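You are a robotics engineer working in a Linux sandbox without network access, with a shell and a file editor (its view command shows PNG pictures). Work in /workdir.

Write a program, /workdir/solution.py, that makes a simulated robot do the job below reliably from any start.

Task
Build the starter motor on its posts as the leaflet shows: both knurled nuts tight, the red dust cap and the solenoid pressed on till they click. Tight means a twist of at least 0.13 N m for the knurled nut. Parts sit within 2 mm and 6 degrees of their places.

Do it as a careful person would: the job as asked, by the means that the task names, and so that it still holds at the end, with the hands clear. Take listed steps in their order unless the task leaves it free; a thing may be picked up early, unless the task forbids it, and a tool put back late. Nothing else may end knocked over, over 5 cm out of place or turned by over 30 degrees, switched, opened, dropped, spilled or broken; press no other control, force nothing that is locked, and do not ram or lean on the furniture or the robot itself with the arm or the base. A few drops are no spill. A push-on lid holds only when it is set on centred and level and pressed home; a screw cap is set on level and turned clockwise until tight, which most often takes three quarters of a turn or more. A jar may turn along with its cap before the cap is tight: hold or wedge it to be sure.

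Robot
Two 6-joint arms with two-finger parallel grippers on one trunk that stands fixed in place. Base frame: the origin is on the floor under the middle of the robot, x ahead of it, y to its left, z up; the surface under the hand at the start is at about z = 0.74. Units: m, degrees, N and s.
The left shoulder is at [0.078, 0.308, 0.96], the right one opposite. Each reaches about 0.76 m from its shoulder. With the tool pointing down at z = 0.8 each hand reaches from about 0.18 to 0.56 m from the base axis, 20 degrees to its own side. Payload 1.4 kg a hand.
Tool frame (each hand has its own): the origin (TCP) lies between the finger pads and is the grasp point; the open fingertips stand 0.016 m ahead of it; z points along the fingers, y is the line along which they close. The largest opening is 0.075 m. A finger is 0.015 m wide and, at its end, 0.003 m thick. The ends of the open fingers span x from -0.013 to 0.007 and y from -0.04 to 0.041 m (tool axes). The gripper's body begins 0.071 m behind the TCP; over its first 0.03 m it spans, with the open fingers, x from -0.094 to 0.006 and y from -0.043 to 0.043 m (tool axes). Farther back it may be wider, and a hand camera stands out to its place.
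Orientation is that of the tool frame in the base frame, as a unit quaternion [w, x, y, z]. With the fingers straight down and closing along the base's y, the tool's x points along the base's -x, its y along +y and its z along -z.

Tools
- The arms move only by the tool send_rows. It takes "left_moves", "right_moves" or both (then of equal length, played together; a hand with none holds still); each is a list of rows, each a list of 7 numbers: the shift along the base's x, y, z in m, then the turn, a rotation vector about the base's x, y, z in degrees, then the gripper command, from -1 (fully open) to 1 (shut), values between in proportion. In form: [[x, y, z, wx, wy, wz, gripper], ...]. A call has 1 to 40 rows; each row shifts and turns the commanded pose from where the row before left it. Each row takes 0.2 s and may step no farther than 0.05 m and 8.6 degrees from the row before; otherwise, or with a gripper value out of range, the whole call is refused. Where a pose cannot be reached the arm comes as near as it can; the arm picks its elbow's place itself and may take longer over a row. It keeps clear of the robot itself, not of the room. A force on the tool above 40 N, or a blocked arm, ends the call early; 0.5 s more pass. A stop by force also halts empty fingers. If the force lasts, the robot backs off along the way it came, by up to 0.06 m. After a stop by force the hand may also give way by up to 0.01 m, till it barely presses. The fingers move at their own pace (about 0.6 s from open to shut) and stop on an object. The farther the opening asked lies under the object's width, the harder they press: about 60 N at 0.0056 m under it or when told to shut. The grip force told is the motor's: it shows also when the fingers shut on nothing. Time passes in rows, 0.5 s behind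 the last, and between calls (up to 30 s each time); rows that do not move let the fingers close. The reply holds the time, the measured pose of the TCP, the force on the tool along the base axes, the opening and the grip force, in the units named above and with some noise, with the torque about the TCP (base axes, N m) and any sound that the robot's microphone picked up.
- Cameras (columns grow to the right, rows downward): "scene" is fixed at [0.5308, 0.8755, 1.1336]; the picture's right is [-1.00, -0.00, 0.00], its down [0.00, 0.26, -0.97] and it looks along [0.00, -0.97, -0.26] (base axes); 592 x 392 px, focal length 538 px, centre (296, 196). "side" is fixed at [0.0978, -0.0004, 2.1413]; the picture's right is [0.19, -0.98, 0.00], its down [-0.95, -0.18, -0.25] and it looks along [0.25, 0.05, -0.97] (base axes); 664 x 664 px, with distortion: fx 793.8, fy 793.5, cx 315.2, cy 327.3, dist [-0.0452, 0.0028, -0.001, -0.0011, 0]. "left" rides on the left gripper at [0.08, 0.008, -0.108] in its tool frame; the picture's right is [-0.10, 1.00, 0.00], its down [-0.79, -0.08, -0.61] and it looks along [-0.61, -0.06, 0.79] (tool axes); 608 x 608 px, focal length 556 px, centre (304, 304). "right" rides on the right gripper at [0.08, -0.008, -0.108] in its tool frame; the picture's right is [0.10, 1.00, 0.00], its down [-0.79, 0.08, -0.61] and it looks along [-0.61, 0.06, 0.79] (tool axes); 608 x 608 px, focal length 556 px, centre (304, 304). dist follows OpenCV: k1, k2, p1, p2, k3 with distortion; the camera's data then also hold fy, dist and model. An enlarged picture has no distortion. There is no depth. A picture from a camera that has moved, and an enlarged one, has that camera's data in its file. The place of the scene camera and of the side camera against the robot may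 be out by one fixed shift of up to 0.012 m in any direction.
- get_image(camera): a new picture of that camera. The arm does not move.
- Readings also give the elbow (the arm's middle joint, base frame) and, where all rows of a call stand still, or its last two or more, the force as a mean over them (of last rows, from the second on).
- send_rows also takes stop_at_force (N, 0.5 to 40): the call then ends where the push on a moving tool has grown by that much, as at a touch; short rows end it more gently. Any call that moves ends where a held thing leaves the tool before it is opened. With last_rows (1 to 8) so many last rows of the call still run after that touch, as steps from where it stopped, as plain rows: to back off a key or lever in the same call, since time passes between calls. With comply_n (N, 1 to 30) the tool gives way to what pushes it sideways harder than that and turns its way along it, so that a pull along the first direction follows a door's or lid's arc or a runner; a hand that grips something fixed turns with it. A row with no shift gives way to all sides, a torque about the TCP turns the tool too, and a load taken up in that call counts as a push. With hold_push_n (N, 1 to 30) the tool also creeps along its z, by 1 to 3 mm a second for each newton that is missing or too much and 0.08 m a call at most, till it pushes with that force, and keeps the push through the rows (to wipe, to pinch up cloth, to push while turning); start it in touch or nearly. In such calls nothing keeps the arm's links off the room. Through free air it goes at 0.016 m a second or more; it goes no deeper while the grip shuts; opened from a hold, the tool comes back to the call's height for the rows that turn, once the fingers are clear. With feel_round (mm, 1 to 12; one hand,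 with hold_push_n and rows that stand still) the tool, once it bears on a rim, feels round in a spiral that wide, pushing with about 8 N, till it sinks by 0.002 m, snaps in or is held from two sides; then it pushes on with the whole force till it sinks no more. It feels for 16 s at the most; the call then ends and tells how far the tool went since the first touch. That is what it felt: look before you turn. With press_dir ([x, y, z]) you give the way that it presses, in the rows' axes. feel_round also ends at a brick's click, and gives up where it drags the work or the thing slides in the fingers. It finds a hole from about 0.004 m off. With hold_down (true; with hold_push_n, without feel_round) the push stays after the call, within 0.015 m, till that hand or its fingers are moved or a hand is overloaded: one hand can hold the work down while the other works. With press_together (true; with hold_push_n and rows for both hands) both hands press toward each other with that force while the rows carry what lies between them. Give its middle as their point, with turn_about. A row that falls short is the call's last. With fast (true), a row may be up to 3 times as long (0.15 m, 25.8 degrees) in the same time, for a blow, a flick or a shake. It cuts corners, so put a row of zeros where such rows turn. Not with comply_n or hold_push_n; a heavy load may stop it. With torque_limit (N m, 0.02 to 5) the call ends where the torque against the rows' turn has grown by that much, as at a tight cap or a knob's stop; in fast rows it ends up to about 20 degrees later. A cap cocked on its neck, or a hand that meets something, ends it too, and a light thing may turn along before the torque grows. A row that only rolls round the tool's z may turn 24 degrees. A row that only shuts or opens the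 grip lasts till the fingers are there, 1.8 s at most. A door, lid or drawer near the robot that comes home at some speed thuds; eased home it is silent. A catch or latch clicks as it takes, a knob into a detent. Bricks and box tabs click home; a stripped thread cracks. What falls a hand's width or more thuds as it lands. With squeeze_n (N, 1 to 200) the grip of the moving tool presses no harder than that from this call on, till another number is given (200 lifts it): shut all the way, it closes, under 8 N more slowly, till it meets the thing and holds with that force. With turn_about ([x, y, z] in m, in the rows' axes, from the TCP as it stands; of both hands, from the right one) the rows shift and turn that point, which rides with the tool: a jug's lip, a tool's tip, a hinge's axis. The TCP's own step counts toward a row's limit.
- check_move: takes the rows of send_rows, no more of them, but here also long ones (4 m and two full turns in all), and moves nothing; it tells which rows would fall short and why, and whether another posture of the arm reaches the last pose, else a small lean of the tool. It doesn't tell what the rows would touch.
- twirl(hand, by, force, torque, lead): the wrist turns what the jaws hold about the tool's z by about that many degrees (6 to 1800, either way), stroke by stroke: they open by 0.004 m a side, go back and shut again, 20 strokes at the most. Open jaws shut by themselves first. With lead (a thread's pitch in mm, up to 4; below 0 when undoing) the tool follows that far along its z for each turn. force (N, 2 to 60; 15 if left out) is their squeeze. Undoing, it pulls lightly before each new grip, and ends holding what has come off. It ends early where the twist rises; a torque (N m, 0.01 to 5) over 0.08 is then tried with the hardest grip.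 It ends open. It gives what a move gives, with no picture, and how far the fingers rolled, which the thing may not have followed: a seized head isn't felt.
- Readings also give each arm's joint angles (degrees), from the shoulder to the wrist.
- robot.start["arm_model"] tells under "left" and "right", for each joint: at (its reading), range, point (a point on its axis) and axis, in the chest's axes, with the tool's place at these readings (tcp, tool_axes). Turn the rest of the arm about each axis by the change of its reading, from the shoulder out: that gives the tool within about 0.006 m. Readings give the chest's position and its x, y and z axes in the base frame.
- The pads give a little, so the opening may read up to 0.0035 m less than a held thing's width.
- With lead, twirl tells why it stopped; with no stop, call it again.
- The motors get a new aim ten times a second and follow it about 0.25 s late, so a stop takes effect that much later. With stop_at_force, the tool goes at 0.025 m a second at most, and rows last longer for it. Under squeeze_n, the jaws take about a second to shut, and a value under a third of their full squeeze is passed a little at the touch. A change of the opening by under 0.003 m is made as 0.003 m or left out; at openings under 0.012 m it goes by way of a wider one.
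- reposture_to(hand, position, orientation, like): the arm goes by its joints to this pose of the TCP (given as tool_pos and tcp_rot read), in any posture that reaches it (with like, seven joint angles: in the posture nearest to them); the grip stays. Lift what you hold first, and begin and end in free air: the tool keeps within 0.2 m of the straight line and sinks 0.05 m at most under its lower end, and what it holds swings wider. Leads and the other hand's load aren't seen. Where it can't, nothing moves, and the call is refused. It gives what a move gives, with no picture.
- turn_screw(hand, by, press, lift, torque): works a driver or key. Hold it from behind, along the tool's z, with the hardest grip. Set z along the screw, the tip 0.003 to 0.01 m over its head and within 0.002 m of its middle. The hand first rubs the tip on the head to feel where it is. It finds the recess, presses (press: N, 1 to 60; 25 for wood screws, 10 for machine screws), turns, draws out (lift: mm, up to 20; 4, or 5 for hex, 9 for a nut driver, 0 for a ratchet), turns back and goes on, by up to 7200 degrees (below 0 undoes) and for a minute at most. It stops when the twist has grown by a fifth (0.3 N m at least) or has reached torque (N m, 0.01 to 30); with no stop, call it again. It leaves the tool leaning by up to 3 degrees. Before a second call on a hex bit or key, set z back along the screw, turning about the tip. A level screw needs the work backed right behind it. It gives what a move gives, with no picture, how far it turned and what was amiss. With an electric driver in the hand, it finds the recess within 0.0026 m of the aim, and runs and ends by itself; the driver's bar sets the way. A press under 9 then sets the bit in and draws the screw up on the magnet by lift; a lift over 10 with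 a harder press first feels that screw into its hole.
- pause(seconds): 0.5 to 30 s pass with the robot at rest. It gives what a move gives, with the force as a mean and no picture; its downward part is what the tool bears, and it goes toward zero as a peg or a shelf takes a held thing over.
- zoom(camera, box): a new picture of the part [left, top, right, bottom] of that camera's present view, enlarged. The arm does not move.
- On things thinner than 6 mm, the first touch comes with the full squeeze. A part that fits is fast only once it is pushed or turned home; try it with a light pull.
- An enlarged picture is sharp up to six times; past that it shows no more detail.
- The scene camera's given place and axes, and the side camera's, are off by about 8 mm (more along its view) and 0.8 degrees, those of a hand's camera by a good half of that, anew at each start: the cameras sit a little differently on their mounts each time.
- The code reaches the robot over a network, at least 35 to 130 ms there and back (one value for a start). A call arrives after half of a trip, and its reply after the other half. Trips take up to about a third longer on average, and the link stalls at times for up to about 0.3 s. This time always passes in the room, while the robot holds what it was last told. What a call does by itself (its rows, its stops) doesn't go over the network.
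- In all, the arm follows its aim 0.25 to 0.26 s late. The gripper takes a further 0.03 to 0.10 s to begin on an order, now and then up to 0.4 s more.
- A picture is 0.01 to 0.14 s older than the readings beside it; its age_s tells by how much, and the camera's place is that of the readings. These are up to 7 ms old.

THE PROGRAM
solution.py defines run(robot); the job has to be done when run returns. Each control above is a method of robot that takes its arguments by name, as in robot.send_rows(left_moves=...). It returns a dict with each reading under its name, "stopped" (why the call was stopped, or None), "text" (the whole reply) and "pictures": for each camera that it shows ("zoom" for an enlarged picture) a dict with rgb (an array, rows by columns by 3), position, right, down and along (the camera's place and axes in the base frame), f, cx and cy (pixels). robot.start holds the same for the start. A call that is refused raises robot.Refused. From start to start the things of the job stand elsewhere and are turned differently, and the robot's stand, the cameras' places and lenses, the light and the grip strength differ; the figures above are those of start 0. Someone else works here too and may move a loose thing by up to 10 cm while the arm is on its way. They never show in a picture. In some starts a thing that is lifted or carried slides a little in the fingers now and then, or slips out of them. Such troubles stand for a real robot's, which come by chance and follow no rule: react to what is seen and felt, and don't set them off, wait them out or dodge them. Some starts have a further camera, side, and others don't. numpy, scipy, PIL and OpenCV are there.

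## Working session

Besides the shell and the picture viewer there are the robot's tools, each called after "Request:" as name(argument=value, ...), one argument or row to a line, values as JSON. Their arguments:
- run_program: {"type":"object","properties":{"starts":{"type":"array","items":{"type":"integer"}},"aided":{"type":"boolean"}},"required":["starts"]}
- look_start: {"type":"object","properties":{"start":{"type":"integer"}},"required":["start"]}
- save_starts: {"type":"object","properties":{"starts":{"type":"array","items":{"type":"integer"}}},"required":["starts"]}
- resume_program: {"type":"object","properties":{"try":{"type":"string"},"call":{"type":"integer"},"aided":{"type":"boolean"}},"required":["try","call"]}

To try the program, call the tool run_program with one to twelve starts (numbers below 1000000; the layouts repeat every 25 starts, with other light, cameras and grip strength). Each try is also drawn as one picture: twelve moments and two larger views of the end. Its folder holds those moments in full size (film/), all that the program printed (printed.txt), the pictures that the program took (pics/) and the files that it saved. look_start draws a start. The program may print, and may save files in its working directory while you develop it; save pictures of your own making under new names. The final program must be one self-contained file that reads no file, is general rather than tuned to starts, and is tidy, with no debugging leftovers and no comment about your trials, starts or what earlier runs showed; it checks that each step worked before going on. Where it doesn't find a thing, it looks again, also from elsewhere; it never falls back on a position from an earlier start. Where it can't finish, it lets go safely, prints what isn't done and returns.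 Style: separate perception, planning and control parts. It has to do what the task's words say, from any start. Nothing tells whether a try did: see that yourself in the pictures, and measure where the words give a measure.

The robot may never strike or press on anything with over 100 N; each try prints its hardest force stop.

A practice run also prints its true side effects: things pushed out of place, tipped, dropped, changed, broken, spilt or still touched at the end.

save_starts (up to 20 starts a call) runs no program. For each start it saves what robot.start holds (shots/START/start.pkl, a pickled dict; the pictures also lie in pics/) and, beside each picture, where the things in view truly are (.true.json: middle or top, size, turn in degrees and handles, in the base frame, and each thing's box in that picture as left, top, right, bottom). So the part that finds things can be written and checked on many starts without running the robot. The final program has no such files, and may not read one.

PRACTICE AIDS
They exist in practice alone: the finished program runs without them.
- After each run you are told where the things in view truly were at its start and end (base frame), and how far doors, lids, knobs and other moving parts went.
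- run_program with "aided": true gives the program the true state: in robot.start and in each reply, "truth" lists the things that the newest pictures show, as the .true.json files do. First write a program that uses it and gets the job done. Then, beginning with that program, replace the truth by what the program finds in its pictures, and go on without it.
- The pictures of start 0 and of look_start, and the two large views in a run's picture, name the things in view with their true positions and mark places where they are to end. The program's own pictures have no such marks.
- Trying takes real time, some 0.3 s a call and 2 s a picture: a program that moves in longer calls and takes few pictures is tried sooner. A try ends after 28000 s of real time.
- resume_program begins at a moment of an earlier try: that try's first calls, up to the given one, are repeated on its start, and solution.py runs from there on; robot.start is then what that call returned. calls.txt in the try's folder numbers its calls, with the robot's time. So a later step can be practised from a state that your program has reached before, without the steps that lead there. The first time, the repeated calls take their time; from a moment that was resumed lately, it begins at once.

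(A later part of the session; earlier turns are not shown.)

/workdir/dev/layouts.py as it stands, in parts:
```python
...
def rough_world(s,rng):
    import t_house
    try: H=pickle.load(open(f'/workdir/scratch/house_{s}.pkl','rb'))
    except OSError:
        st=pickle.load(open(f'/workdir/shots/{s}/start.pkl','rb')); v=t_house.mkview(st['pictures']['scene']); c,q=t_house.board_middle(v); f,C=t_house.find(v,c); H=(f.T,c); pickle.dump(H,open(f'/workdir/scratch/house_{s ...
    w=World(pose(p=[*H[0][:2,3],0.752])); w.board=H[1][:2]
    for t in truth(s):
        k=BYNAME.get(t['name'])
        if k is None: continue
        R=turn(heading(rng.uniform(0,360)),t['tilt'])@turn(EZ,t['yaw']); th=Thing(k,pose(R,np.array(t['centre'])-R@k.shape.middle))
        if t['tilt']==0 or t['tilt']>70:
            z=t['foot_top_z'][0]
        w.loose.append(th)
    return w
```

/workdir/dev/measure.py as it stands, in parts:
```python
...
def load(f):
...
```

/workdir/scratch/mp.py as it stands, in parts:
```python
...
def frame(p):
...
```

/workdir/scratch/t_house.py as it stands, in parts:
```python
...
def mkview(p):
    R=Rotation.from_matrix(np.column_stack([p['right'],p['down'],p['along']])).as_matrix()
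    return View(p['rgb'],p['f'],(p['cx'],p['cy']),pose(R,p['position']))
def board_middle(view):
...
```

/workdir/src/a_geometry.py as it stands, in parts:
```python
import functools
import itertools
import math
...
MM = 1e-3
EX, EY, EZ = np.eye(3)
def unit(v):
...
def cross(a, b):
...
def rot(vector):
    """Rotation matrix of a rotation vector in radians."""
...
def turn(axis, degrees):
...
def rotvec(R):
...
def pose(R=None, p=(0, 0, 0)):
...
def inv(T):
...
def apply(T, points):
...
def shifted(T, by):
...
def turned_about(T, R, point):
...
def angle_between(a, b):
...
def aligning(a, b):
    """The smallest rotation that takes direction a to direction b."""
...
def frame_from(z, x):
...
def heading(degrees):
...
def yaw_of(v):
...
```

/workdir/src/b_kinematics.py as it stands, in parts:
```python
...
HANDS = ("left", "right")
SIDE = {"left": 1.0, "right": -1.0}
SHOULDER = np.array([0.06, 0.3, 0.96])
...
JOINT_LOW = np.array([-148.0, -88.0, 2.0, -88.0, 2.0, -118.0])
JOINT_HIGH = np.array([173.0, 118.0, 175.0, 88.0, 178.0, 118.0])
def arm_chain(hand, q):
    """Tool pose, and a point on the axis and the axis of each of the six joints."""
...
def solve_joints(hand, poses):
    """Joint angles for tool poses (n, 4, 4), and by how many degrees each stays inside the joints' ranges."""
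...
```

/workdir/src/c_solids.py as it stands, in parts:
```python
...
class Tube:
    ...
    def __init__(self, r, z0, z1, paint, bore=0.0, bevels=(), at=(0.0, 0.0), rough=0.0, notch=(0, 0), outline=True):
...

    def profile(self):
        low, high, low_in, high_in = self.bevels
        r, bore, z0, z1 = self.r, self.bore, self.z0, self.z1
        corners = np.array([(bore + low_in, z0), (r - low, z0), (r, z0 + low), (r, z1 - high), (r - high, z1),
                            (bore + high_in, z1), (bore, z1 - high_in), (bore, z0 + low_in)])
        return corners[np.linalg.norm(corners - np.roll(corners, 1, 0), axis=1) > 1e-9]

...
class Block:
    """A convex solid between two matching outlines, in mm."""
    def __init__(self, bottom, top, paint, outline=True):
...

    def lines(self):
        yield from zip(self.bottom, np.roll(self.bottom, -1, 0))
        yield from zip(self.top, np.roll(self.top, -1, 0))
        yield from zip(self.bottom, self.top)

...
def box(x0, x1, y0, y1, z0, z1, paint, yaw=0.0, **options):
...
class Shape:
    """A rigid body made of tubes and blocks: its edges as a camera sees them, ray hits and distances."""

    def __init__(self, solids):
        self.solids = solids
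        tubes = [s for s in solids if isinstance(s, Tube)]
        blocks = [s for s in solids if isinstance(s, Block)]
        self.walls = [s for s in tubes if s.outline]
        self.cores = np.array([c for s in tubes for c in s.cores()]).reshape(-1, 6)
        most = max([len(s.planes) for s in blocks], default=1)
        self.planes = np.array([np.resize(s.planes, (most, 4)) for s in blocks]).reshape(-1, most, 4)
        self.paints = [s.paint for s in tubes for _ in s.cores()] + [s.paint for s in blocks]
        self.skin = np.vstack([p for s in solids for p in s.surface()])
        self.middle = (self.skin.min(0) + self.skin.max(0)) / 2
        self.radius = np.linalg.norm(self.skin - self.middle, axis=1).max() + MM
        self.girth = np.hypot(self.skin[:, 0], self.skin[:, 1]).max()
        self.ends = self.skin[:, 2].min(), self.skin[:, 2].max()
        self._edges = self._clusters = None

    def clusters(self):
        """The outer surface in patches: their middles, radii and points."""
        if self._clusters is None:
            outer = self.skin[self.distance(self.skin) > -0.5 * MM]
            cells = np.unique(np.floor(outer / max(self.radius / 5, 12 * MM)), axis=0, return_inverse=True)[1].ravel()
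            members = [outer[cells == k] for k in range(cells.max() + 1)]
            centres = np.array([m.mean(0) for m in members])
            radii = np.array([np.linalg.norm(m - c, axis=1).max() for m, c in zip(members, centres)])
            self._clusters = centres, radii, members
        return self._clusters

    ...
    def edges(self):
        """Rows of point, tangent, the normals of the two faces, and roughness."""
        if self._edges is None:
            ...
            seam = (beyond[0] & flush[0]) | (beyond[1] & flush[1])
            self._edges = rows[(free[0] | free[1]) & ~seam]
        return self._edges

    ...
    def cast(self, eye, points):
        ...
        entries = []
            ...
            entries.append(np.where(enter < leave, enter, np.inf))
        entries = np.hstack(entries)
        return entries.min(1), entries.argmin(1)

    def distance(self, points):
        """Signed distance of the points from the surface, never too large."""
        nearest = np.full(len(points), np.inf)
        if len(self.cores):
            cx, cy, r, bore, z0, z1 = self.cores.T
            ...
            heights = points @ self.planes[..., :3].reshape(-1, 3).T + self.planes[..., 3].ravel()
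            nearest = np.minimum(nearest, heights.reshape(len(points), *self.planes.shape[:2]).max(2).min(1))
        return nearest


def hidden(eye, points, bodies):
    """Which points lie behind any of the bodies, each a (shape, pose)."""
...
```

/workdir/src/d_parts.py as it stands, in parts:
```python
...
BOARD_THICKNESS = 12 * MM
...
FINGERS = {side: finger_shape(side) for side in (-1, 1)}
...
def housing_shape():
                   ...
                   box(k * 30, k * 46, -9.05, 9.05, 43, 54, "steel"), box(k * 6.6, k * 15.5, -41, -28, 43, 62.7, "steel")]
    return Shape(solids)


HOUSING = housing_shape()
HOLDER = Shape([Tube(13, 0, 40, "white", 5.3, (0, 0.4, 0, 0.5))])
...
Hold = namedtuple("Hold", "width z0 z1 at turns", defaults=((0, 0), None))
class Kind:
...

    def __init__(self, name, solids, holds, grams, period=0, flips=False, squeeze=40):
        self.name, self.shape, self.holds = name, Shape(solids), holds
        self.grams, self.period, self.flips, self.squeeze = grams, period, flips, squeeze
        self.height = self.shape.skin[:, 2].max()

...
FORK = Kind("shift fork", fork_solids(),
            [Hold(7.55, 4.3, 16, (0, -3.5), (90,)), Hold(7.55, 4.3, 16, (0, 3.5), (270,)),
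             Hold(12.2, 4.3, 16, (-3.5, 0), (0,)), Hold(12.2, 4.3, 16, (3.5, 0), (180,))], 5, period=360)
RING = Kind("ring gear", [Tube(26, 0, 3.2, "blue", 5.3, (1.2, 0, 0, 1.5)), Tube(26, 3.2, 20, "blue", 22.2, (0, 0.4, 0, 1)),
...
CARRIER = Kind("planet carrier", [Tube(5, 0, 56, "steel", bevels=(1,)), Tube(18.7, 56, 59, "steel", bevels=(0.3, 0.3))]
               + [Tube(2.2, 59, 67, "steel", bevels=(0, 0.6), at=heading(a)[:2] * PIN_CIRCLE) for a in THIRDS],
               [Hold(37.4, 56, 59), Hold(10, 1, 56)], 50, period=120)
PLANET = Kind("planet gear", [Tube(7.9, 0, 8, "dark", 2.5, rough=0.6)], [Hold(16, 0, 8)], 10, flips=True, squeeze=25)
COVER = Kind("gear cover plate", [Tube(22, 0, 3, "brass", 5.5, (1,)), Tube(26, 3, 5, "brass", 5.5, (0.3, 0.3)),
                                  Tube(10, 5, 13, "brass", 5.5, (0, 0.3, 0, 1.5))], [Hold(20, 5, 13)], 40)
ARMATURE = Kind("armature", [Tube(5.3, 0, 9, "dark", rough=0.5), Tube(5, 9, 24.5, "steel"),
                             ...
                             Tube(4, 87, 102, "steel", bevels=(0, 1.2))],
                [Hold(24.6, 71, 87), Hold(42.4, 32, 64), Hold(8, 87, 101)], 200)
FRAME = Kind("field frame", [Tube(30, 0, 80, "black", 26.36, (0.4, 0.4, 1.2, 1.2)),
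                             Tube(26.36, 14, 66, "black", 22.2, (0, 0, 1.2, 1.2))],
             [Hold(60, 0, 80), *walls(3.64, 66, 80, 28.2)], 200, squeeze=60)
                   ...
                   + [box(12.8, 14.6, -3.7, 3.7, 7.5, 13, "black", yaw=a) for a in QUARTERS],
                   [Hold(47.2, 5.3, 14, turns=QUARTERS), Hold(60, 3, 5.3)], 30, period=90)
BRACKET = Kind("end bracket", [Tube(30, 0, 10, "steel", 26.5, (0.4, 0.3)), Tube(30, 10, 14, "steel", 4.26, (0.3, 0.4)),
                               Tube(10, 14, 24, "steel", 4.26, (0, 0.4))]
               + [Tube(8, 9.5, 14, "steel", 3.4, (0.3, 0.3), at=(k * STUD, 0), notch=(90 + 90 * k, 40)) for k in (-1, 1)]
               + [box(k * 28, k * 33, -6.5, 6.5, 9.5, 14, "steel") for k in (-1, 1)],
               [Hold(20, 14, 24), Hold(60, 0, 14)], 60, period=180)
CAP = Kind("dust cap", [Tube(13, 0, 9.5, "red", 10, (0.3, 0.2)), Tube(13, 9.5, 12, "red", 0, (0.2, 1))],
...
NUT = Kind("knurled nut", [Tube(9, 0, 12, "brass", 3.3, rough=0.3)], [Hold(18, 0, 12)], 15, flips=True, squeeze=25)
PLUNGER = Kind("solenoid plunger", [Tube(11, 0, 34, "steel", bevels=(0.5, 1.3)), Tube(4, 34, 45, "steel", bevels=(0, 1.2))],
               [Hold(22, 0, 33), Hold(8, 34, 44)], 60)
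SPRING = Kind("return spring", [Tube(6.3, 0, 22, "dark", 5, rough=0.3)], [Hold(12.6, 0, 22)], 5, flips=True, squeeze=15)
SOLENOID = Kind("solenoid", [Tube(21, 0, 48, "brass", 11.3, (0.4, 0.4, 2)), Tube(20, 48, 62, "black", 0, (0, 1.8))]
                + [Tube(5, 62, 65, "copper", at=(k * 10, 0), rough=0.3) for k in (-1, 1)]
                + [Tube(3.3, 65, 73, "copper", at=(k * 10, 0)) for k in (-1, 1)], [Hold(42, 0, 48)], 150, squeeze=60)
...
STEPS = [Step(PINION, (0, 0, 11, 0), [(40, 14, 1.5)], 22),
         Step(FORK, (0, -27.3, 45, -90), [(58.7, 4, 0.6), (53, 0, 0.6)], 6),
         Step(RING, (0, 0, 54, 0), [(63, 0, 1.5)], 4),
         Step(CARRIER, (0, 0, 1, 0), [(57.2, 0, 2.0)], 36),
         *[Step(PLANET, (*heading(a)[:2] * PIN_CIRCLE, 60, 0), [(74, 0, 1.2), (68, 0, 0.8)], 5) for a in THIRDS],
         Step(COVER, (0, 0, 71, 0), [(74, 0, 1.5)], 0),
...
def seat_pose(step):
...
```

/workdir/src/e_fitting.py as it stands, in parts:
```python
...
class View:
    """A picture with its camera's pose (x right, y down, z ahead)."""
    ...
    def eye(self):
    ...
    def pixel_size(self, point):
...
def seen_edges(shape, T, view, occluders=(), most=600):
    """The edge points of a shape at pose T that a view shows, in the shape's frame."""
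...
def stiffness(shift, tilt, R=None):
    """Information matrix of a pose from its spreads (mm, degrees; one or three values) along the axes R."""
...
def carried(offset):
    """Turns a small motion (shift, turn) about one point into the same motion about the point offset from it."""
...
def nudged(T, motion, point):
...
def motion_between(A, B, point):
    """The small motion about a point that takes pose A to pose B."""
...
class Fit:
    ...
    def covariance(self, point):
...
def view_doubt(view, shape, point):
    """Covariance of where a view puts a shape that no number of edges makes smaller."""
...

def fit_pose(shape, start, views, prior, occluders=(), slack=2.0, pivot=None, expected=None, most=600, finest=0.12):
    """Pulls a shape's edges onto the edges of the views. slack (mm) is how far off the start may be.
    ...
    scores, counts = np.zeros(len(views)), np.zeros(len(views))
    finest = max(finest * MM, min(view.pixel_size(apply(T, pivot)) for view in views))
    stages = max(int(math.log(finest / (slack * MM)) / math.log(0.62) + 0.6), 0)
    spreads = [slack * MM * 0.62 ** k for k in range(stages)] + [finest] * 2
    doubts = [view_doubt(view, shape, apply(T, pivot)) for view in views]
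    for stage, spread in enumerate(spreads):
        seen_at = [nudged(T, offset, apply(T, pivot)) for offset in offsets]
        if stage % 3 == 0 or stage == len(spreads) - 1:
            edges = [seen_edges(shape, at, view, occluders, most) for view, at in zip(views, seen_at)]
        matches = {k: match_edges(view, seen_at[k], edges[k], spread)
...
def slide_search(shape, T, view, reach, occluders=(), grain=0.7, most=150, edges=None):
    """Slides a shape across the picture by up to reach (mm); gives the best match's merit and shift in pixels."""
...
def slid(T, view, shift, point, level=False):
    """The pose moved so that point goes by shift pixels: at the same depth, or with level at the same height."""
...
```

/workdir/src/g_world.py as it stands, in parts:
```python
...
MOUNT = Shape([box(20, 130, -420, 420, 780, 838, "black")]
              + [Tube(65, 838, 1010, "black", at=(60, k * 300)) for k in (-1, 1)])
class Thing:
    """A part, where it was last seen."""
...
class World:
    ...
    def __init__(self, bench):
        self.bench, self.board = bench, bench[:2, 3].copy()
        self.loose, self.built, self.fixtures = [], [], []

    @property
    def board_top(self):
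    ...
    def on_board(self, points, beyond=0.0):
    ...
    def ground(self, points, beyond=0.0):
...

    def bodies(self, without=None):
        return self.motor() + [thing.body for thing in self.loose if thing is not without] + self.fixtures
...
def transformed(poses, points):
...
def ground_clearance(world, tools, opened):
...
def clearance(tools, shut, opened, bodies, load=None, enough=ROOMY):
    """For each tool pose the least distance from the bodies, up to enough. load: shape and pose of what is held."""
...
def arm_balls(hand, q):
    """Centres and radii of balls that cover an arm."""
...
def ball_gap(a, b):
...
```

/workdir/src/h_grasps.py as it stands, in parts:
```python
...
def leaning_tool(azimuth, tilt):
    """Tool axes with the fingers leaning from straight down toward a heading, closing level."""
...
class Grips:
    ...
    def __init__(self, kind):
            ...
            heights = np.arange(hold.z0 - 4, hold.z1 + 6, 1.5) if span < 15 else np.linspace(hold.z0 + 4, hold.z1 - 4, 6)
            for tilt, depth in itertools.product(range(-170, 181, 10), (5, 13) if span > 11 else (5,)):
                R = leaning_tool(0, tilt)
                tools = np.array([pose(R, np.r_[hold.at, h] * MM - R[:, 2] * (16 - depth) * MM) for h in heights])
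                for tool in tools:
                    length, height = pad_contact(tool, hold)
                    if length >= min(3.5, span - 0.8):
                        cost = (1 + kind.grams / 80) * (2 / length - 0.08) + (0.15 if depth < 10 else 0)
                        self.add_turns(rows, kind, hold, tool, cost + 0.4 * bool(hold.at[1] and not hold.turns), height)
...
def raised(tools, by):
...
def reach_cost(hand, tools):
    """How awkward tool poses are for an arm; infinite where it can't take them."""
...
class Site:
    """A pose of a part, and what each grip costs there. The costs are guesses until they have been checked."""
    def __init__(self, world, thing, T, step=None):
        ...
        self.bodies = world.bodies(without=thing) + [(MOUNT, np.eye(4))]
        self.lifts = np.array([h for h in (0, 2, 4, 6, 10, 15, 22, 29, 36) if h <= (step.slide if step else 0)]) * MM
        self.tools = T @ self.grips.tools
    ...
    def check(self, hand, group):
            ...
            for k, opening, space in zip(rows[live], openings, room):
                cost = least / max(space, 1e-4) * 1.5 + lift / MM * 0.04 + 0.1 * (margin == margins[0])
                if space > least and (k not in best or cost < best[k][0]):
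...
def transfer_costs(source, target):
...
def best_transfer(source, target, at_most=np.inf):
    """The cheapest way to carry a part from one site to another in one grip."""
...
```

View /workdir/scratch/m1.png

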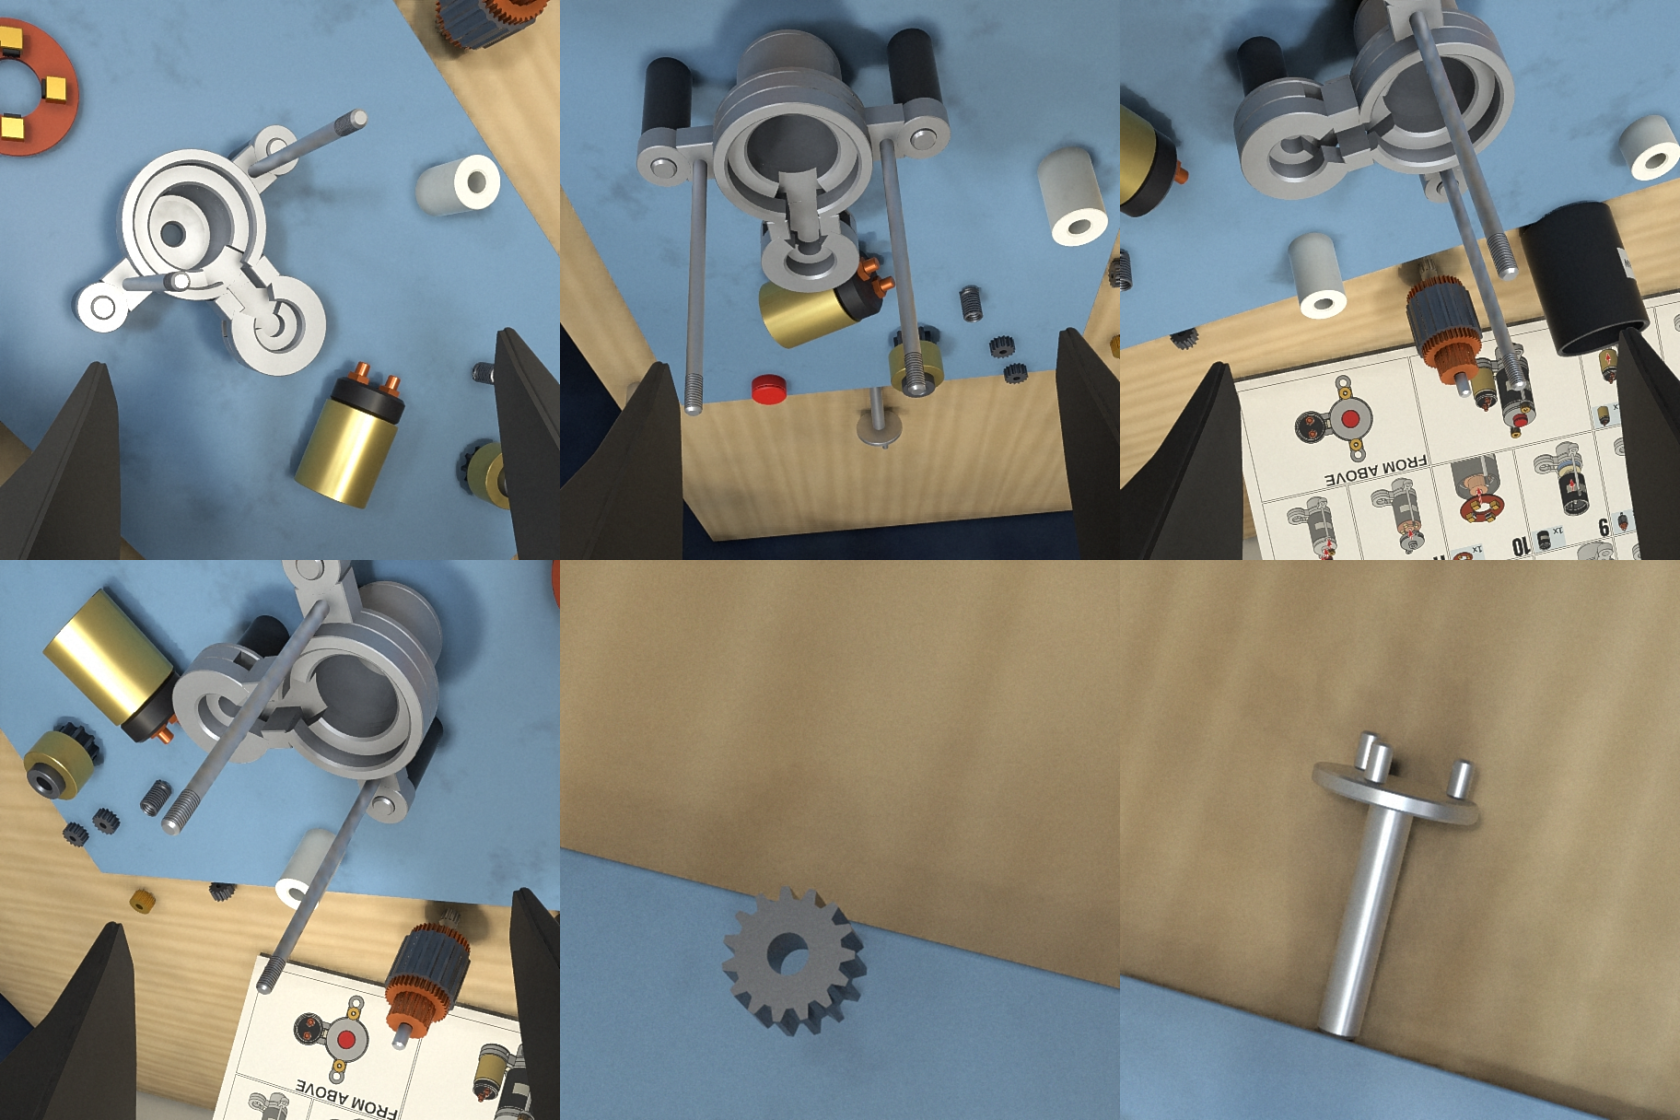

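```bash
cd /workdir && python3 - <<'E'
import re
s=open('src/c_solids.py').read()
s=s.replace('''    def __init__(self, solids):
        self.solids = solids
''','''    def __init__(self, solids, slot=None):
        self.solids, self.slot = solids, slot and Shape([slot])
''')
s=s.replace('''            outer = self.skin[self.distance(self.skin) > -0.5 * MM]
''','''            outer = self.skin[np.abs(self.distance(self.skin)) < 0.5 * MM]
''')
s=s.replace('''        entries = np.hstack(entries)
        return entries.min(1), entries.argmin(1)
''','''        entries = np.hstack(entries)
        if self.slot:
            rows, solids = np.nonzero(np.isfinite(entries))
            cut_away = self.slot.distance(eye + ray[rows] * entries[rows, solids, None]) < 0
            entries[rows[cut_away], solids[cut_away]] = np.inf
        return entries.min(1), entries.argmin(1)
''')
s=s.replace('''.max(2).min(1))
        return nearest
''','''.max(2).min(1))
        return np.maximum(nearest, -self.slot.distance(points)) if self.slot else nearest
''')
s=s.replace('''            self._edges = rows[(free[0] | free[1]) & ~seam]''','''            self._edges = rows[(free[0] | free[1]) & ~seam & (self.distance(rows[:, :3]) < 0.5 * MM)]''')
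s=s.replace("its edges as a camera sees them, ray hits and distances.","less a slot: its edges as a camera sees them, ray hits, distances.").replace("made of tubes and blocks: less","of tubes and blocks, less")
open('src/c_solids.py','w').write(s)
s=open('src/d_parts.py').read()
s=s.replace('''    return Shape(solids)


HOUSING''','''    return Shape(solids, slot=box(-6.55, 6.55, -56, -16, 45, 66, "steel"))


HOUSING''')
s=s.replace("Hold(12.2, 4.3, 16, (-3.5, 0), (0,)), Hold(12.2, 4.3, 16, (3.5, 0), (180,))","Hold(12.2, 4.3, 16, (3.5, 0), (0,)), Hold(12.2, 4.3, 16, (-3.5, 0), (180,))")
s=s.replace("[(58.7, 4, 0.6), (53, 0, 0.6)], 6)","[(58.7, 4, 0.6), (53, 0, 0.6)], 8)").replace("[(74, 0, 1.2), (68, 0, 0.8)], 5)","[(74, 0, 1.2), (68, 0, 0.8)], 11)")
open('src/d_parts.py','w').write(s)
s=open('src/h_grasps.py').read()
s=s.replace('''            for tilt, depth in itertools.product(range(-170, 181, 10), (5, 13) if span > 11 else (5,)):
                R = leaning_tool(0, tilt)
                tools = np.array([pose(R, np.r_[hold.at, h] * MM - R[:, 2] * (16 - depth) * MM) for h in heights])
''','''            aims = [(0, 5)] + [(0, 13)] * (span > 11) + [(-2.5, 5), (2.5, 5)] * (kind is PLANET)
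            for tilt, (aside, depth) in itertools.product(range(-130, 141, 10), aims):
                R = leaning_tool(0, tilt)
                tools = np.array([pose(R, (np.r_[hold.at, h] - R @ [aside, 0, 16 - depth]) * MM) for h in heights])
''')
s=s.replace("+ (0.15 if depth < 10 else 0)","+ 0.15 * (depth < 10) + 0.04 * abs(aside)")
s=s.replace("(0, 2, 4, 6, 10, 15, 22, 29, 36) if h <= (step.slide if step else 0)]) * MM","np.unique(np.linspace(0, step.slide if step else 0, 8).round())]) * MM")
s=s.replace("np.array([h for h in np.unique(np.linspace(0, step.slide if step else 0, 8).round())]) * MM","np.unique(np.linspace(0, step.slide if step else 0, 8).round()) * MM")
s=s.replace("+ lift / MM * 0.04 +","+ 1.2 * lift / max(self.lifts[-1], 15 * MM) +")
open('src/h_grasps.py','w').write(s)
E
timeout 550 python3 scratch/t_plan.py 4 7 | grep -E "start|fork|planet gear"
```

```text
pinion drive 8928 372 0.5s; shift fork 1281 1281 1.4s; ring gear 8064 336 0.8s; planet carrier 8328 2776 1.5s; planet gear 38016 792 0.9s; gear cover plate 792 33 0.2s; armature 14112 588 1.2s; field frame 8184 341 1.5s; brush plate 5568 1392 1.4s; end bracket 10762 5390 4.1s; dust cap 7920 330 0.3s; knurled nut 35280 735 0.9s; solenoid plunger 9576 399 0.5s; return spring 16128 336 0.4s; solenoid 8064 336 0.3s; 
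start 4 [0.434 0.059]
  shift fork       at [0.262 0.194] t 0: 3.01 left w12 tilt -0 cam az 90 lift 8 open 20 way [ 0.  0. 28.] | 0.60 0.76 1.66  0.0+2.9s
  planet gear      at [0.278 0.018] t 0: 3.92 left w16 tilt 20 cam az 180 lift 11 open 20 way [ 0.  0. 75.] | 0.70 1.74 1.48  0.4+3.1s
  planet gear      at [ 0.325 -0.051] t 0: 3.86 left w16 tilt 50 cam az 105 lift 11 open 20 way [ 0.  0. 28.] | 0.70 1.13 2.03  0.4+3.5s
  planet gear      at [ 0.38  -0.315] t 0: 3.93 right w16 tilt 50 cam az -105 lift 11 open 20 way [-0.  0. 28.] | 0.70 1.31 1.92  0.3+1.8s
start 7 [0.398 0.014]
  shift fork       at [ 0.515 -0.136] t 0: NONE [np.int64(15), np.int64(142), np.int64(234), np.int64(185)] 0.0+1.8s
  planet gear      at [ 0.276 -0.26 ] t 0: 3.47 right w16 tilt 20 cam az 180 lift 11 open 20 way [ 0.  0. 75.] | 0.70 1.25 1.51  0.3+2.3s
  planet gear      at [0.233 0.106] t 0: 4.24 left w16 tilt 50 cam az 105 lift 11 open 20 way [ 0.  0. 28.] | 0.70 1.56 1.97  0.3+4.0s
  planet gear      at [0.464 0.065] t 0: 3.74 left w16 tilt -0 cam az 90 lift 11 open 24 way [ 0.  0. 75.] | 0.70 1.01 2.04  0.3+3.6s
```

```bash
cd /workdir && wc -l src/*.py && cat src/h_grasps.py | sed -n 20,75p
```

```text
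   96 src/a_geometry.py
   57 src/b_kinematics.py
  234 src/c_solids.py
  146 src/d_parts.py
  232 src/e_fitting.py
  135 src/g_world.py
  184 src/h_grasps.py
 1084 total
        front, back = (np.interp(z, FINGER_SECTIONS[::-1, 0], FINGER_SECTIONS[::-1, k]) for k in (1, 2))
        touching = (np.abs(z) < 16) & (x < front) & (x > np.maximum(back, -12))
        lengths.append(0.5 * touching.sum())
    return min(lengths), heights[touching].mean() if touching.any() else 0.0


class Grips:
    """All the ways to hold a kind of part: tool poses in its frame. Those of one group differ only by its symmetry."""

    def __init__(self, kind):
        rows, self.groups = [], 0
        for hold in kind.holds:
            span = hold.z1 - hold.z0
            heights = np.arange(hold.z0 - 4, hold.z1 + 6, 1.5) if span < 15 else np.linspace(hold.z0 + 4, hold.z1 - 4, 6)
            aims = [(0, 5)] + [(0, 13)] * (span > 11) + [(-2.5, 5), (2.5, 5)] * (kind is PLANET)
            for tilt, (aside, depth) in itertools.product(range(-130, 141, 10), aims):
                R = leaning_tool(0, tilt)
                tools = np.array([pose(R, (np.r_[hold.at, h] - R @ [aside, 0, 16 - depth]) * MM) for h in heights])
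                for tool in tools:
                    length, height = pad_contact(tool, hold)
                    if length >= min(3.5, span - 0.8):
                        cost = (1 + kind.grams / 80) * (2 / length - 0.08) + 0.15 * (depth < 10) + 0.04 * abs(aside)
                        self.add_turns(rows, kind, hold, tool, cost + 0.4 * bool(hold.at[1] and not hold.turns), height)
        self.tools, self.group, self.cost, self.width, self.contact = map(np.array, zip(*rows))

    def add_turns(self, rows, kind, hold, tool, cost, height):
        turns = np.array(hold.turns or range(0, 360, SPIN_STEP))
        tools = spins(turns) @ tool
        tried = slice(None) if kind.period else slice(1)
        width = hold.width * MM
        free = clearance(tools[tried], width + 2 * MM, width + 4 * MM, [(kind.shape, np.eye(4))], enough=MM) > 0.3 * MM
        classes = turns % kind.period if kind.period else 0 * turns
        classes = np.where(free, classes, -1)
        for same in set(classes.tolist()) - {-1}:
            for tool in tools[classes == same]:
                rows.append((tool, self.groups, cost, width, height * MM))
                if kind.flips:
                    flipped = pose(turn(EX, 180), EZ * kind.height) @ tool
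                    rows.append((flipped, self.groups, cost, width, kind.height - height * MM))
            self.groups += 1


def spins(turns):
    return np.array([pose(turn(EZ, a)) for a in turns.tolist()])


@functools.lru_cache(None)
def grips_of(kind):
    return Grips(kind)


def raised(tools, by):
    tools = np.array(tools)
    tools[..., :3, 3] += by
    return tools
```

```bash
cd /workdir && python3 - <<'E'
s=open('src/c_solids.py').read()
s=s.replace('''    def profile(self):
''','''    def placed(self, T):
        """A copy at an upright pose."""
        other = copy.copy(self)
        other.at, other.z0, other.z1 = apply(T, [*self.at, 0])[:2], self.z0 + T[2, 3], self.z1 + T[2, 3]
        other.notch = self.notch[0] + yaw_of(T[:3, 0]), self.notch[1]
        return other

    def profile(self):
''',1)
s=s.replace('''    def lines(self):
''','''    def placed(self, T):
        return Block(apply(T, self.bottom) / MM, apply(T, self.top) / MM, self.paint, self.outline)

    def lines(self):
''',1)
open('src/c_solids.py','w').write(s)
s=open('src/a_geometry.py').read()
s=s.replace('import functools\n','import copy\nimport functools\n')
s+='''

def upright(T, point):
    """The pose stood straight up about one of its own points."""
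    return turned_about(T, aligning(T[:3, 2], EZ), apply(T, point))
'''
open('src/a_geometry.py','w').write(s)
s=open('src/b_kinematics.py').read()
s+='''

def jacobian(hand, q, point):
    """Shift of a point that rides with the tool, and the tool's turn (radians), for a degree of each joint."""
    _, points, axes = arm_chain(hand, q)
    return np.vstack([np.cross(axes, point - points).T, axes.T]) * math.pi / 180


def tool_reading(reply, hand):
    w, x, y, z = reply[hand + "_tcp_rot"]
    return pose(Rotation.from_quat([x, y, z, w]).as_matrix(), reply[hand + "_tool_pos"])


def joint_reading(reply, hand):
    """The joint angles of a reply, refined with its reading of the tool's pose."""
    q, read = np.delete(np.array(reply[hand + "_joint angles"], float), 2), tool_reading(reply, hand)
    tool = arm_chain(hand, q)[0]
    weights = np.repeat([1 / (0.1 * MM), 1 / 1e-3], 3)
    miss = np.r_[read[:3, 3] - tool[:3, 3], rotvec(read[:3, :3] @ tool[:3, :3].T)] * weights
    rates = jacobian(hand, q, tool[:3, 3]) * weights[:, None]
    return q + np.linalg.solve(rates.T @ rates + np.eye(6) / 0.04 ** 2, rates.T @ miss)
'''
open('src/b_kinematics.py','w').write(s)
s=open('src/g_world.py').read()
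s=s.replace('''    def bodies(self, without=None):''','''    def motor_shape(self):
        """The housing and all that is built on it as one shape in the bench frame."""
        if self._shape[0] != len(self.built):
            solids = [solid.placed(upright(thing.T, thing.kind.shape.middle))
                      for thing in self.built for solid in thing.kind.shape.solids if thing.kind is not FORK]
            self._shape = len(self.built), Shape(HOUSING.solids + solids, slot=SLOT)
        return self._shape[1]

    def bodies(self, without=None):''')
s=s.replace('''        self.loose, self.built, self.fixtures = [], [], []
''','''        self.loose, self.built, self.fixtures = [], [], []
        self._shape = 0, HOUSING
''')
open('src/g_world.py','w').write(s)
s=open('src/d_parts.py').read()
s=s.replace('slot=box(-6.55, 6.55, -56, -16, 45, 66, "steel"))\n\n\n','slot=SLOT)\n\n\nSLOT = box(-6.55, 6.55, -56, -16, 45, 63.5, "steel")\n')
open('src/d_parts.py','w').write(s)
E
cat > src/f_calibration.py <<'E'
from e_fitting import *
from b_kinematics import *

Posture = namedtuple("Posture", "hand q lash")
USUAL_PLAY = 0.13
ARM_SCATTER = np.diag([(0.55 * MM) ** 2] * 3 + [math.radians(0.14) ** 2] * 3)


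def camera_pose(picture):
    axes = np.column_stack([picture["right"], picture["down"], picture["along"]])
    return pose(Rotation.from_matrix(axes).as_matrix(), picture["position"])


def view_of(picture, camera=None):
    return View(picture["rgb"], picture["f"], (picture["cx"], picture["cy"]),
                camera_pose(picture) if camera is None else camera)


class Calibration:
    """Where the hands, their cameras and the bench truly are, learnt from pictures by a Kalman filter.

    For each hand the state holds the joints' offsets (degrees), the play of the first joint (degrees) and the error
    of the camera's mount (mm, degrees); then come the bench's position (mm) and turn (degrees)."""

    def __init__(self, start):
        self.given_mounts = {hand: inv(arm_chain(hand, joint_reading(start, hand))[0])
                             @ camera_pose(start["pictures"][hand]) for hand in HANDS}
        self.state = np.r_[np.zeros(26), 400, 0, 740 + BOARD_THICKNESS / MM, 0]
        spreads = 2 * [1.0, 0.7, 1.0, 1.7, 1.7, 1.7, 0.05, 3, 3, 4.5, 0.3, 0.3, 0.3] + [200, 200, 2, 10]
        self.covariance = np.diag(np.square(spreads, dtype=float))

    def of_hand(self, hand, state=None):
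        return (self.state if state is None else state)[13 * HANDS.index(hand):][:13]

    def offsets(self, hand, lash=0.0, state=None):
        mine = self.of_hand(hand, state)
        return mine[:6] - np.eye(6)[0] * lash * (USUAL_PLAY + mine[6])

    def mount(self, hand, state=None):
        mine = self.of_hand(hand, state)
        return self.given_mounts[hand] @ pose(rot(np.radians(mine[10:])), mine[7:10] * MM)

    def tool(self, posture, state=None):
        return arm_chain(posture.hand, posture.q + self.offsets(posture.hand, posture.lash, state))[0]

    def camera(self, posture, state=None):
        return self.tool(posture, state) @ self.mount(posture.hand, state)

    def bench(self, state=None):
        x, y, z, yaw = (self.state if state is None else state)[26:]
        return pose(turn(EZ, yaw), np.array([x, y, z]) * MM)

    def guess_bench(self, T):
        self.state[[26, 27, 29]] = *T[:2, 3] / MM, yaw_of(T[:3, 0])

    def slopes(self, error_of, state, hand):
        error, slopes = error_of(state), np.zeros((6, len(state)))
        for k in [*range(13 * HANDS.index(hand), 13 * HANDS.index(hand) + 13), 26, 27, 28, 29]:
            slopes[:, k] = (error_of(state + 0.01 * np.eye(len(state))[k]) - error) / 0.01
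        return error, slopes

    def correct(self, error_of, noise, hand):
        """Takes in one measurement unless it is far out. Tells whether it did."""
        state = self.state
        for _ in range(2):
            error, slopes = self.slopes(error_of, state, hand)
            error = error + slopes @ (self.state - state)
            weight = np.linalg.inv(slopes @ self.covariance @ slopes.T + noise)
            gain = self.covariance @ slopes.T @ weight
            state = self.state - gain @ error
        if error @ weight @ error > 60:
            return False
        self.state, self.covariance = state, self.covariance - gain @ slopes @ self.covariance
        return True

    def learn_bench(self, posture, view, fit):
        """Learns from where a hand's camera saw the housing."""
        seen = inv(view.camera) @ fit.T
        return self.correct(lambda state: motion_between(self.camera(posture, state) @ seen, self.bench(state), fit.point),
                            fit.covariance(fit.point) + ARM_SCATTER, posture.hand)

    def learn_mount(self, hand, camera, fit):
        """Learns from where a camera, taken to sit at a pose in the tool frame, saw its own fingers."""
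        seen = inv(camera) @ fit.T
        return self.correct(lambda state: motion_between(self.mount(hand, state) @ seen, np.eye(4), fit.point),
                            fit.covariance(fit.point), hand)

    def doubt(self, posture, point):
        """Covariance of where a hand's camera puts a point against the bench."""
        seen = inv(self.camera(posture)) @ self.bench()
        _, slopes = self.slopes(lambda state: motion_between(self.camera(posture, state) @ seen, self.bench(state), point),
                                self.state, posture.hand)
        return slopes @ self.covariance @ slopes.T + ARM_SCATTER


def finger_pair(width):
    """The ends of both fingers as one shape in the tool frame."""
    return Shape([solid.placed(pose(p=EY * side * width / 2)) for side in (-1, 1) for solid in FINGERS[side].solids[:4]])


def fit_fingers(view, width, reach):
    """Finds a hand's own fingers in a view whose camera pose is given in the tool frame."""
    shape = finger_pair(width)
    points, tangents, rough, contour = seen_edges(shape, np.eye(4), view, most=2000)
    keep = contour & (points[:, 2] > -45 * MM)
    edges = [e[keep] for e in (points, tangents, rough, contour)]
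    starts = []
    for nearer in np.linspace(-reach, reach, 7) * MM:
        T = pose(p=unit(view.eye) * nearer)
        merit, shift = slide_search(shape, T, view, reach, edges=edges, grain=0.4)
        starts.append((merit, slid(T, view, shift, T[:3, 3])))
    start = max(starts, key=lambda s: s[0])[1]
    return fit_pose(shape, start, [view], stiffness(12, 0.4), slack=1.5, pivot=view.eye, expected=np.eye(4), edges=edges)
E
python3 - <<'E'
s=open('/workdir/src/e_fitting.py').read()
s=s.replace('''def fit_pose(shape, start, views, prior, occluders=(), slack=2.0, pivot=None, expected=None, most=600, finest=0.12):''','''def fit_pose(shape, start, views, prior, occluders=(), slack=2.0, pivot=None, expected=None, most=600, finest=0.12,
             edges=None):''')
s=s.replace('''    for stage, spread in enumerate(spreads):
        seen_at = [nudged(T, offset, apply(T, pivot)) for offset in offsets]
        if stage % 3 == 0 or stage == len(spreads) - 1:
''','''    given, edges = edges, [edges] * len(views)
    for stage, spread in enumerate(spreads):
        seen_at = [nudged(T, offset, apply(T, pivot)) for offset in offsets]
        if given is None and (stage % 3 == 0 or stage == len(spreads) - 1):
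''')
s=s.replace("finest = max(finest * MM, min(view.pixel_size(apply(T, pivot)) for view in views))","finest = max(finest * MM, min(view.pixel_size(apply(T, shape.middle)) for view in views))")
s=s.replace("    doubts = [view_doubt(view, shape, apply(T, pivot)) for view in views]\n","    M = carried(T[:3, :3] @ (pivot - shape.middle))\n    doubts = [M @ view_doubt(view, shape, apply(T, shape.middle)) @ M.T for view in views]\n")
open('/workdir/src/e_fitting.py','w').write(s)
E
cat > src/i_routes.py <<'E'
from h_grasps import *

REGRIP_COST = 2.5
PATH_MARGIN, ARM_MARGIN = 22 * MM, 25 * MM


def resting_pose(kind, spot, attitude, azimuth):
    """A part standing on a spot, or lying there on its side."""
    R = turn(EZ, azimuth) @ (np.eye(3) if attitude == "standing" else turn(EY, kind.lying_tilt))
    T = pose(R, spot - R @ kind.shape.middle)
    return shifted(T, EZ * (spot[2] - apply(T, kind.shape.skin)[:, 2].min()))


def staging_spots(world, thing):
    """Free spots on the board to set a part down on: one near each shoulder and one between them."""
    cells = np.stack(np.meshgrid(np.arange(-0.15, 0.15, 0.015), np.arange(-0.27, 0.28, 0.015)), -1).reshape(-1, 2)
    spots = np.c_[world.board + cells @ world.bench[:2, :2].T, np.full(len(cells), world.board_top)]
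    size = thing.kind.shape.radius
    spots = spots[world.on_board(spots, -size - 8 * MM)]
    room = np.full(len(spots), 0.09)
    for shape, T in world.bodies(without=thing):
        centres, radii, _ = shape.clusters()
        room = np.minimum(room, (np.linalg.norm(spots[:, None, :2] - apply(T, centres)[:, :2], axis=2) - radii).min(1) - size)
    spots, room = spots[room > 10 * MM], room[room > 10 * MM]
    reaches = [np.linalg.norm(spots[:, :2] - SHOULDER[:2] * [1, SIDE[hand]], axis=1) for hand in HANDS]
    wants = [np.abs(reaches[0] - 0.3), np.abs(reaches[1] - 0.3), np.maximum(*reaches)]
    return [spots[k] for k in {int(np.argmin(want - 1.5 * room)) for want in wants if len(spots)}]


def staging_sites(world, thing):
    kind = thing.kind
    poses = []
    for spot in staging_spots(world, thing):
        if kind.stands:
            poses += [resting_pose(kind, spot, "standing", a) for a in range(0, kind.period or 1, 30)]
        if kind.lying_tilt and abs(thing.T[2, 2]) < 0.6:
            poses += [resting_pose(kind, spot, "lying", a) for a in range(0, 360, 45)]
    return [Site(world, thing, T) for T in poses]


def best_route(routes):
    """The first transfer of the cheapest of some routes, each a list of sites."""
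    settled = {}

    def cost(pair):
        if pair in settled:
            return settled[pair].cost if settled[pair] else np.inf
        return guesses[pair]

    legs = [list(zip(route, route[1:])) for route in routes]
    guesses = {pair: transfer_costs(*pair).min() for pair in {pair for route in legs for pair in route}}
    while legs:
        route = min(legs, key=lambda route: sum(cost(pair) + REGRIP_COST for pair in route))
        open_pairs = [pair for pair in route if pair not in settled]
        if not np.isfinite(sum(map(cost, route))):
            break
        if not open_pairs:
            return settled[route[0]], len(route)
        settled[open_pairs[-1]] = best_transfer(*open_pairs[-1])
    return None, 0


def next_transfer(world, thing, step, seat):
    """The next move of a part toward its seat: straight there, or to a spot where it can be gripped better."""
    here, there = Site(world, thing, thing.T), Site(world, thing, seat, step)
    direct = best_transfer(here, there)
    if direct and direct.cost < 2 * REGRIP_COST:
        return direct
    stages = staging_sites(world, thing)
    standing = [site for site in stages if site.T[2, 2] > 0.9]
    routes = [[here, there]] + [[here, site, there] for site in stages]
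    routes += [[here, first, second, there] for first in stages if first not in standing for second in standing]
    return best_route(routes)[0]


def joint_steps(hand, a, b, reach, degrees):
    """Joint angles from a (left out) to b, in steps that move the tool by no more than reach and degrees."""
    count = 1
    while True:
        joints = np.linspace(a, b, count + 1)
        tools = [arm_chain(hand, q)[0] for q in joints]
        worst = max(max(d / reach, angle / degrees) for d, angle in map(gap, tools, tools[1:]))
        if worst <= 1:
            return joints[1:], tools[1:]
        count = max(count + 1, int(count * worst))


class Traveller:
    """An arm as the path planner sees it: its opening, what it holds, and the balls that cover the other arm."""

    def __init__(self, world, hand, widths, load, other):
        self.world, self.hand, self.widths, self.load, self.other = world, hand, widths, load, other
        self.bodies = world.bodies() + [(MOUNT, np.eye(4))]

    def room(self, tools):
        room = np.minimum(clearance(tools, *self.widths, self.bodies, self.load, PATH_MARGIN),
                          ground_clearance(self.world, tools, self.widths[1]))
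        if self.load:
            points = transformed(tools @ self.load[1], self.load[0].skin[::15])
            room = np.minimum(room, (points[..., 2] - self.world.ground(points, 10 * MM)).min(1))
        return room

    def arm_gap(self, q):
        balls = arm_balls(self.hand, q)
        if self.load:
            middle = apply(arm_chain(self.hand, q)[0] @ self.load[1], self.load[0].middle)
            balls = np.vstack([balls[0], middle]), np.r_[balls[1], self.load[0].radius]
        return ball_gap(balls, self.other)

    def is_clear(self, corners):
        """Whether a path keeps its distance, which may be less toward ends that are tight themselves."""
        steps = [joint_steps(self.hand, a, b, 0.018, 6) for a, b in zip(corners, corners[1:])]
        joints = np.vstack([corners[:1]] + [joints for joints, _ in steps])
        tools = np.array([arm_chain(self.hand, corners[0])[0]] + [tool for _, tools in steps for tool in tools])
        way = np.r_[0, np.cumsum(np.linalg.norm(np.diff(tools[:, :3, 3], axis=0), axis=1))]

        def kept(values, margin):
            eased = np.minimum(values[0] + 0.15 * way, values[-1] + 0.15 * (way[-1] - way)) - 3 * MM
            return (values >= np.minimum(eased, margin - 0.1 * MM)).all()

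        return kept(self.room(tools), PATH_MARGIN) and kept(np.array([self.arm_gap(q) for q in joints]), ARM_MARGIN)

    def lifted(self, q, by):
        """The joints with the hand higher up: straight up where the arm reaches, else swung up from the shoulder."""
        above, margin = solve_joints(self.hand, raised(arm_chain(self.hand, q)[0], EZ * by))
        return above[0] if margin[0] > 4 else np.maximum(q - np.eye(6)[1] * by / (7 * MM), JOINT_LOW + 4)

    def path(self, start, goal):
        """Corners of a clear path in the joints, without the start; None if none is found."""
        heights = (0, 0.04, 0.08, 0.13, 0.19, 0.26)
        options = []
        for up, down, swing in itertools.product(heights, heights, (0, 15, 35)):
            corners = [start] + [self.lifted(start, up)] * (up > 0) + [self.lifted(goal, down)] * (down > 0) + [goal]
            if swing:
                k = 1 + (up > 0)
                middle = (corners[k - 1] + corners[k]) / 2 + np.array([0, -1, 0.4, 0, 0, 0]) * swing
                corners.insert(k, np.clip(middle, JOINT_LOW + 4, JOINT_HIGH - 4))
            options.append(np.array(corners))
        options.sort(key=lambda corners: np.abs(np.diff(corners, axis=0) * [1, 1.3, 1, 0.7, 0.7, 0.7]).max(1).sum())
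        return next((corners[1:] for corners in options if self.is_clear(corners)), None)


def looking_tools(mount, distances):
    """Tool poses that put the origin in the free part of the hand camera's picture, and the lines of sight."""
    sight = mount[:3, :3] @ unit([0, -0.22, 1])
    tools, lines = [], []
    for elevation, azimuth in itertools.product((20, 30, 40, 50, 60, 70, 80), range(-180, 180, 15)):
        line = heading(azimuth) * math.cos(math.radians(elevation)) - EZ * math.sin(math.radians(elevation))
        R = frame_from(line, -heading(azimuth)) @ frame_from(sight, EX).T
        for roll, distance in itertools.product(range(-100, 101, 20), distances):
            rolled = turn(line, roll) @ R
            tools.append(pose(rolled, -line * distance - rolled @ mount[:3, 3]))
            lines.append(line * distance)
    return np.array(tools), np.array(lines)


def best_viewpoint(traveller, choices, points, occluders, preference, start):
    """Joints from which a hand's camera sees some points well. preference gives a cost to each line of sight."""
    tools, lines = choices
    target = points.mean(0)
    tools = raised(tools, target)
    joints = solve_joints(traveller.hand, tools)[0]
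    costs = reach_cost(traveller.hand, tools) + preference(lines) + np.abs(joints - start).max(1) / 250
    best, best_cost = None, np.inf
    order = np.argsort(costs)[:np.isfinite(costs).sum()]
    for batch in np.array_split(order, len(order) // 40 + 1):
        if not len(batch) or costs[batch[0]] > best_cost:
            break
        for k in batch[traveller.room(tools[batch]) >= PATH_MARGIN]:
            if costs[k] < best_cost and traveller.arm_gap(joints[k]) > ARM_MARGIN + 10 * MM:
                cost = costs[k] + 3 * hidden(target - lines[k], points, occluders).mean()
                if cost < best_cost:
                    best, best_cost = joints[k], cost
    return best
E
python3 - <<'E'
s=open('/workdir/src/d_parts.py').read()
s=s.replace('''    def __init__(self, name, solids, holds, grams, period=0, flips=False, squeeze=40):
        self.name, self.shape, self.holds = name, Shape(solids), holds
        self.grams, self.period, self.flips, self.squeeze = grams, period, flips, squeeze
''','''    def __init__(self, name, solids, holds, grams, period=0, flips=False, squeeze=40, stands=True, lying_tilt=90):
        self.name, self.shape, self.holds = name, Shape(solids), holds
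        self.grams, self.period, self.flips, self.squeeze = grams, period, flips, squeeze
        self.stands, self.lying_tilt = stands, lying_tilt
''')
s=s.replace("(180,))], 5, period=360)","(180,))], 5, period=360,\n            lying_tilt=0)")
s=s.replace("50, period=120)","50, period=120, stands=False, lying_tilt=76)")
s=s.replace("[Hold(20, 5, 13)], 40)","[Hold(20, 5, 13)], 40,\n             lying_tilt=0)")
s=s.replace("Hold(8, 87, 101)], 200)","Hold(8, 87, 101)], 200, stands=False)")
s=s.replace("30, period=90)","30, period=90, lying_tilt=0)").replace("60, period=180)","60, period=180, lying_tilt=0)")
open('/workdir/src/d_parts.py','w').write(s)
E
cat > scratch/t_route.py <<'E'
import sys; sys.path.insert(0,'/workdir/dev')
from layouts import *
from i_routes import *
for s in map(int,sys.argv[1:]):
    rng=np.random.default_rng(s); w=rough_world(s,rng); out=[]; t00=time.time()
    sp=staging_spots(w,Thing(SOLENOID,np.eye(4))); w.loose.append(Thing(SOLENOID,resting_pose(SOLENOID,sp[-1],'lying',rng.uniform(0,360))))
    for st in STEPS:
        th=next((t for t in w.loose if t.kind is st.kind),None); t0=time.time()
        if th is not None:
            txt=st.kind.name.split()[-1 if st.kind in(CARRIER,FRAME,BRACKET,NUT,PLUNGER,SPRING,FORK) else 0][:5]+'(t%.0f):'%angle_between(th.T[:3,2],EZ); n=0
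            while n<4:
                tr=next_transfer(w,th,st,w.bench@seat_pose(st)); n+=1
                if not tr: txt+='NONE'; break
                txt+='%s%.1f'%(tr.hand[0],tr.cost)
                if tr.target.step: break
                th.T=tr.target.T; txt+='>'
            if n>1 or not tr or tr.cost>4: out.append(txt+' %.0fs'%(time.time()-t0))
            w.loose.remove(th)
        w.built.append(Thing(st.kind,seat_pose(st)))
    print(s,w.bench[:2,3],'%.0fs'%(time.time()-t00),' | '.join(out),flush=True)
E
(timeout 560 python3 scratch/t_route.py 0 2 7 9 > scratch/r1.txt 2>&1 &) ; timeout 560 python3 scratch/t_route.py 1 10 15 23; sleep 5; cat scratch/r1.txt
```

```text
1 [ 0.416 -0.012] 56s fork(t0):NONE 8s | carri(t76):r4.7 5s | plane(t90):NONE 3s
10 [0.47  0.061] 56s fork(t13):NONE 5s | plane(t0):r2.6>l3.3 7s | plane(t0):r3.0>l3.9 8s | frame(t90):NONE 0s | solen(t90):r4.3 2s
15 [0.485 0.09 ] 42s fork(t0):l1.9>l3.2 9s | plane(t90):NONE 2s | plane(t0):l4.1 1s | frame(t90):NONE 0s
23 [0.347 0.039] 83s fork(t0):r1.7>l2.9 16s
0 [ 0.463 -0.014] 72s pinio(t90):r6.2 16s | fork(t0):NONE 7s | plane(t0):r3.0>l3.9 9s | plane(t0):l3.1>r3.8 8s | frame(t90):l6.1 2s | nut(t0):NONE 1s
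2 [0.425 0.047] 53s pinio(t90):r2.2>r3.4 12s | fork(t0):l1.5>l2.9 12s | plane(t0):NONE 1s
7 [0.398 0.014] 80s fork(t0):r1.7>l3.0 13s | plane(t0):l4.2 5s
```

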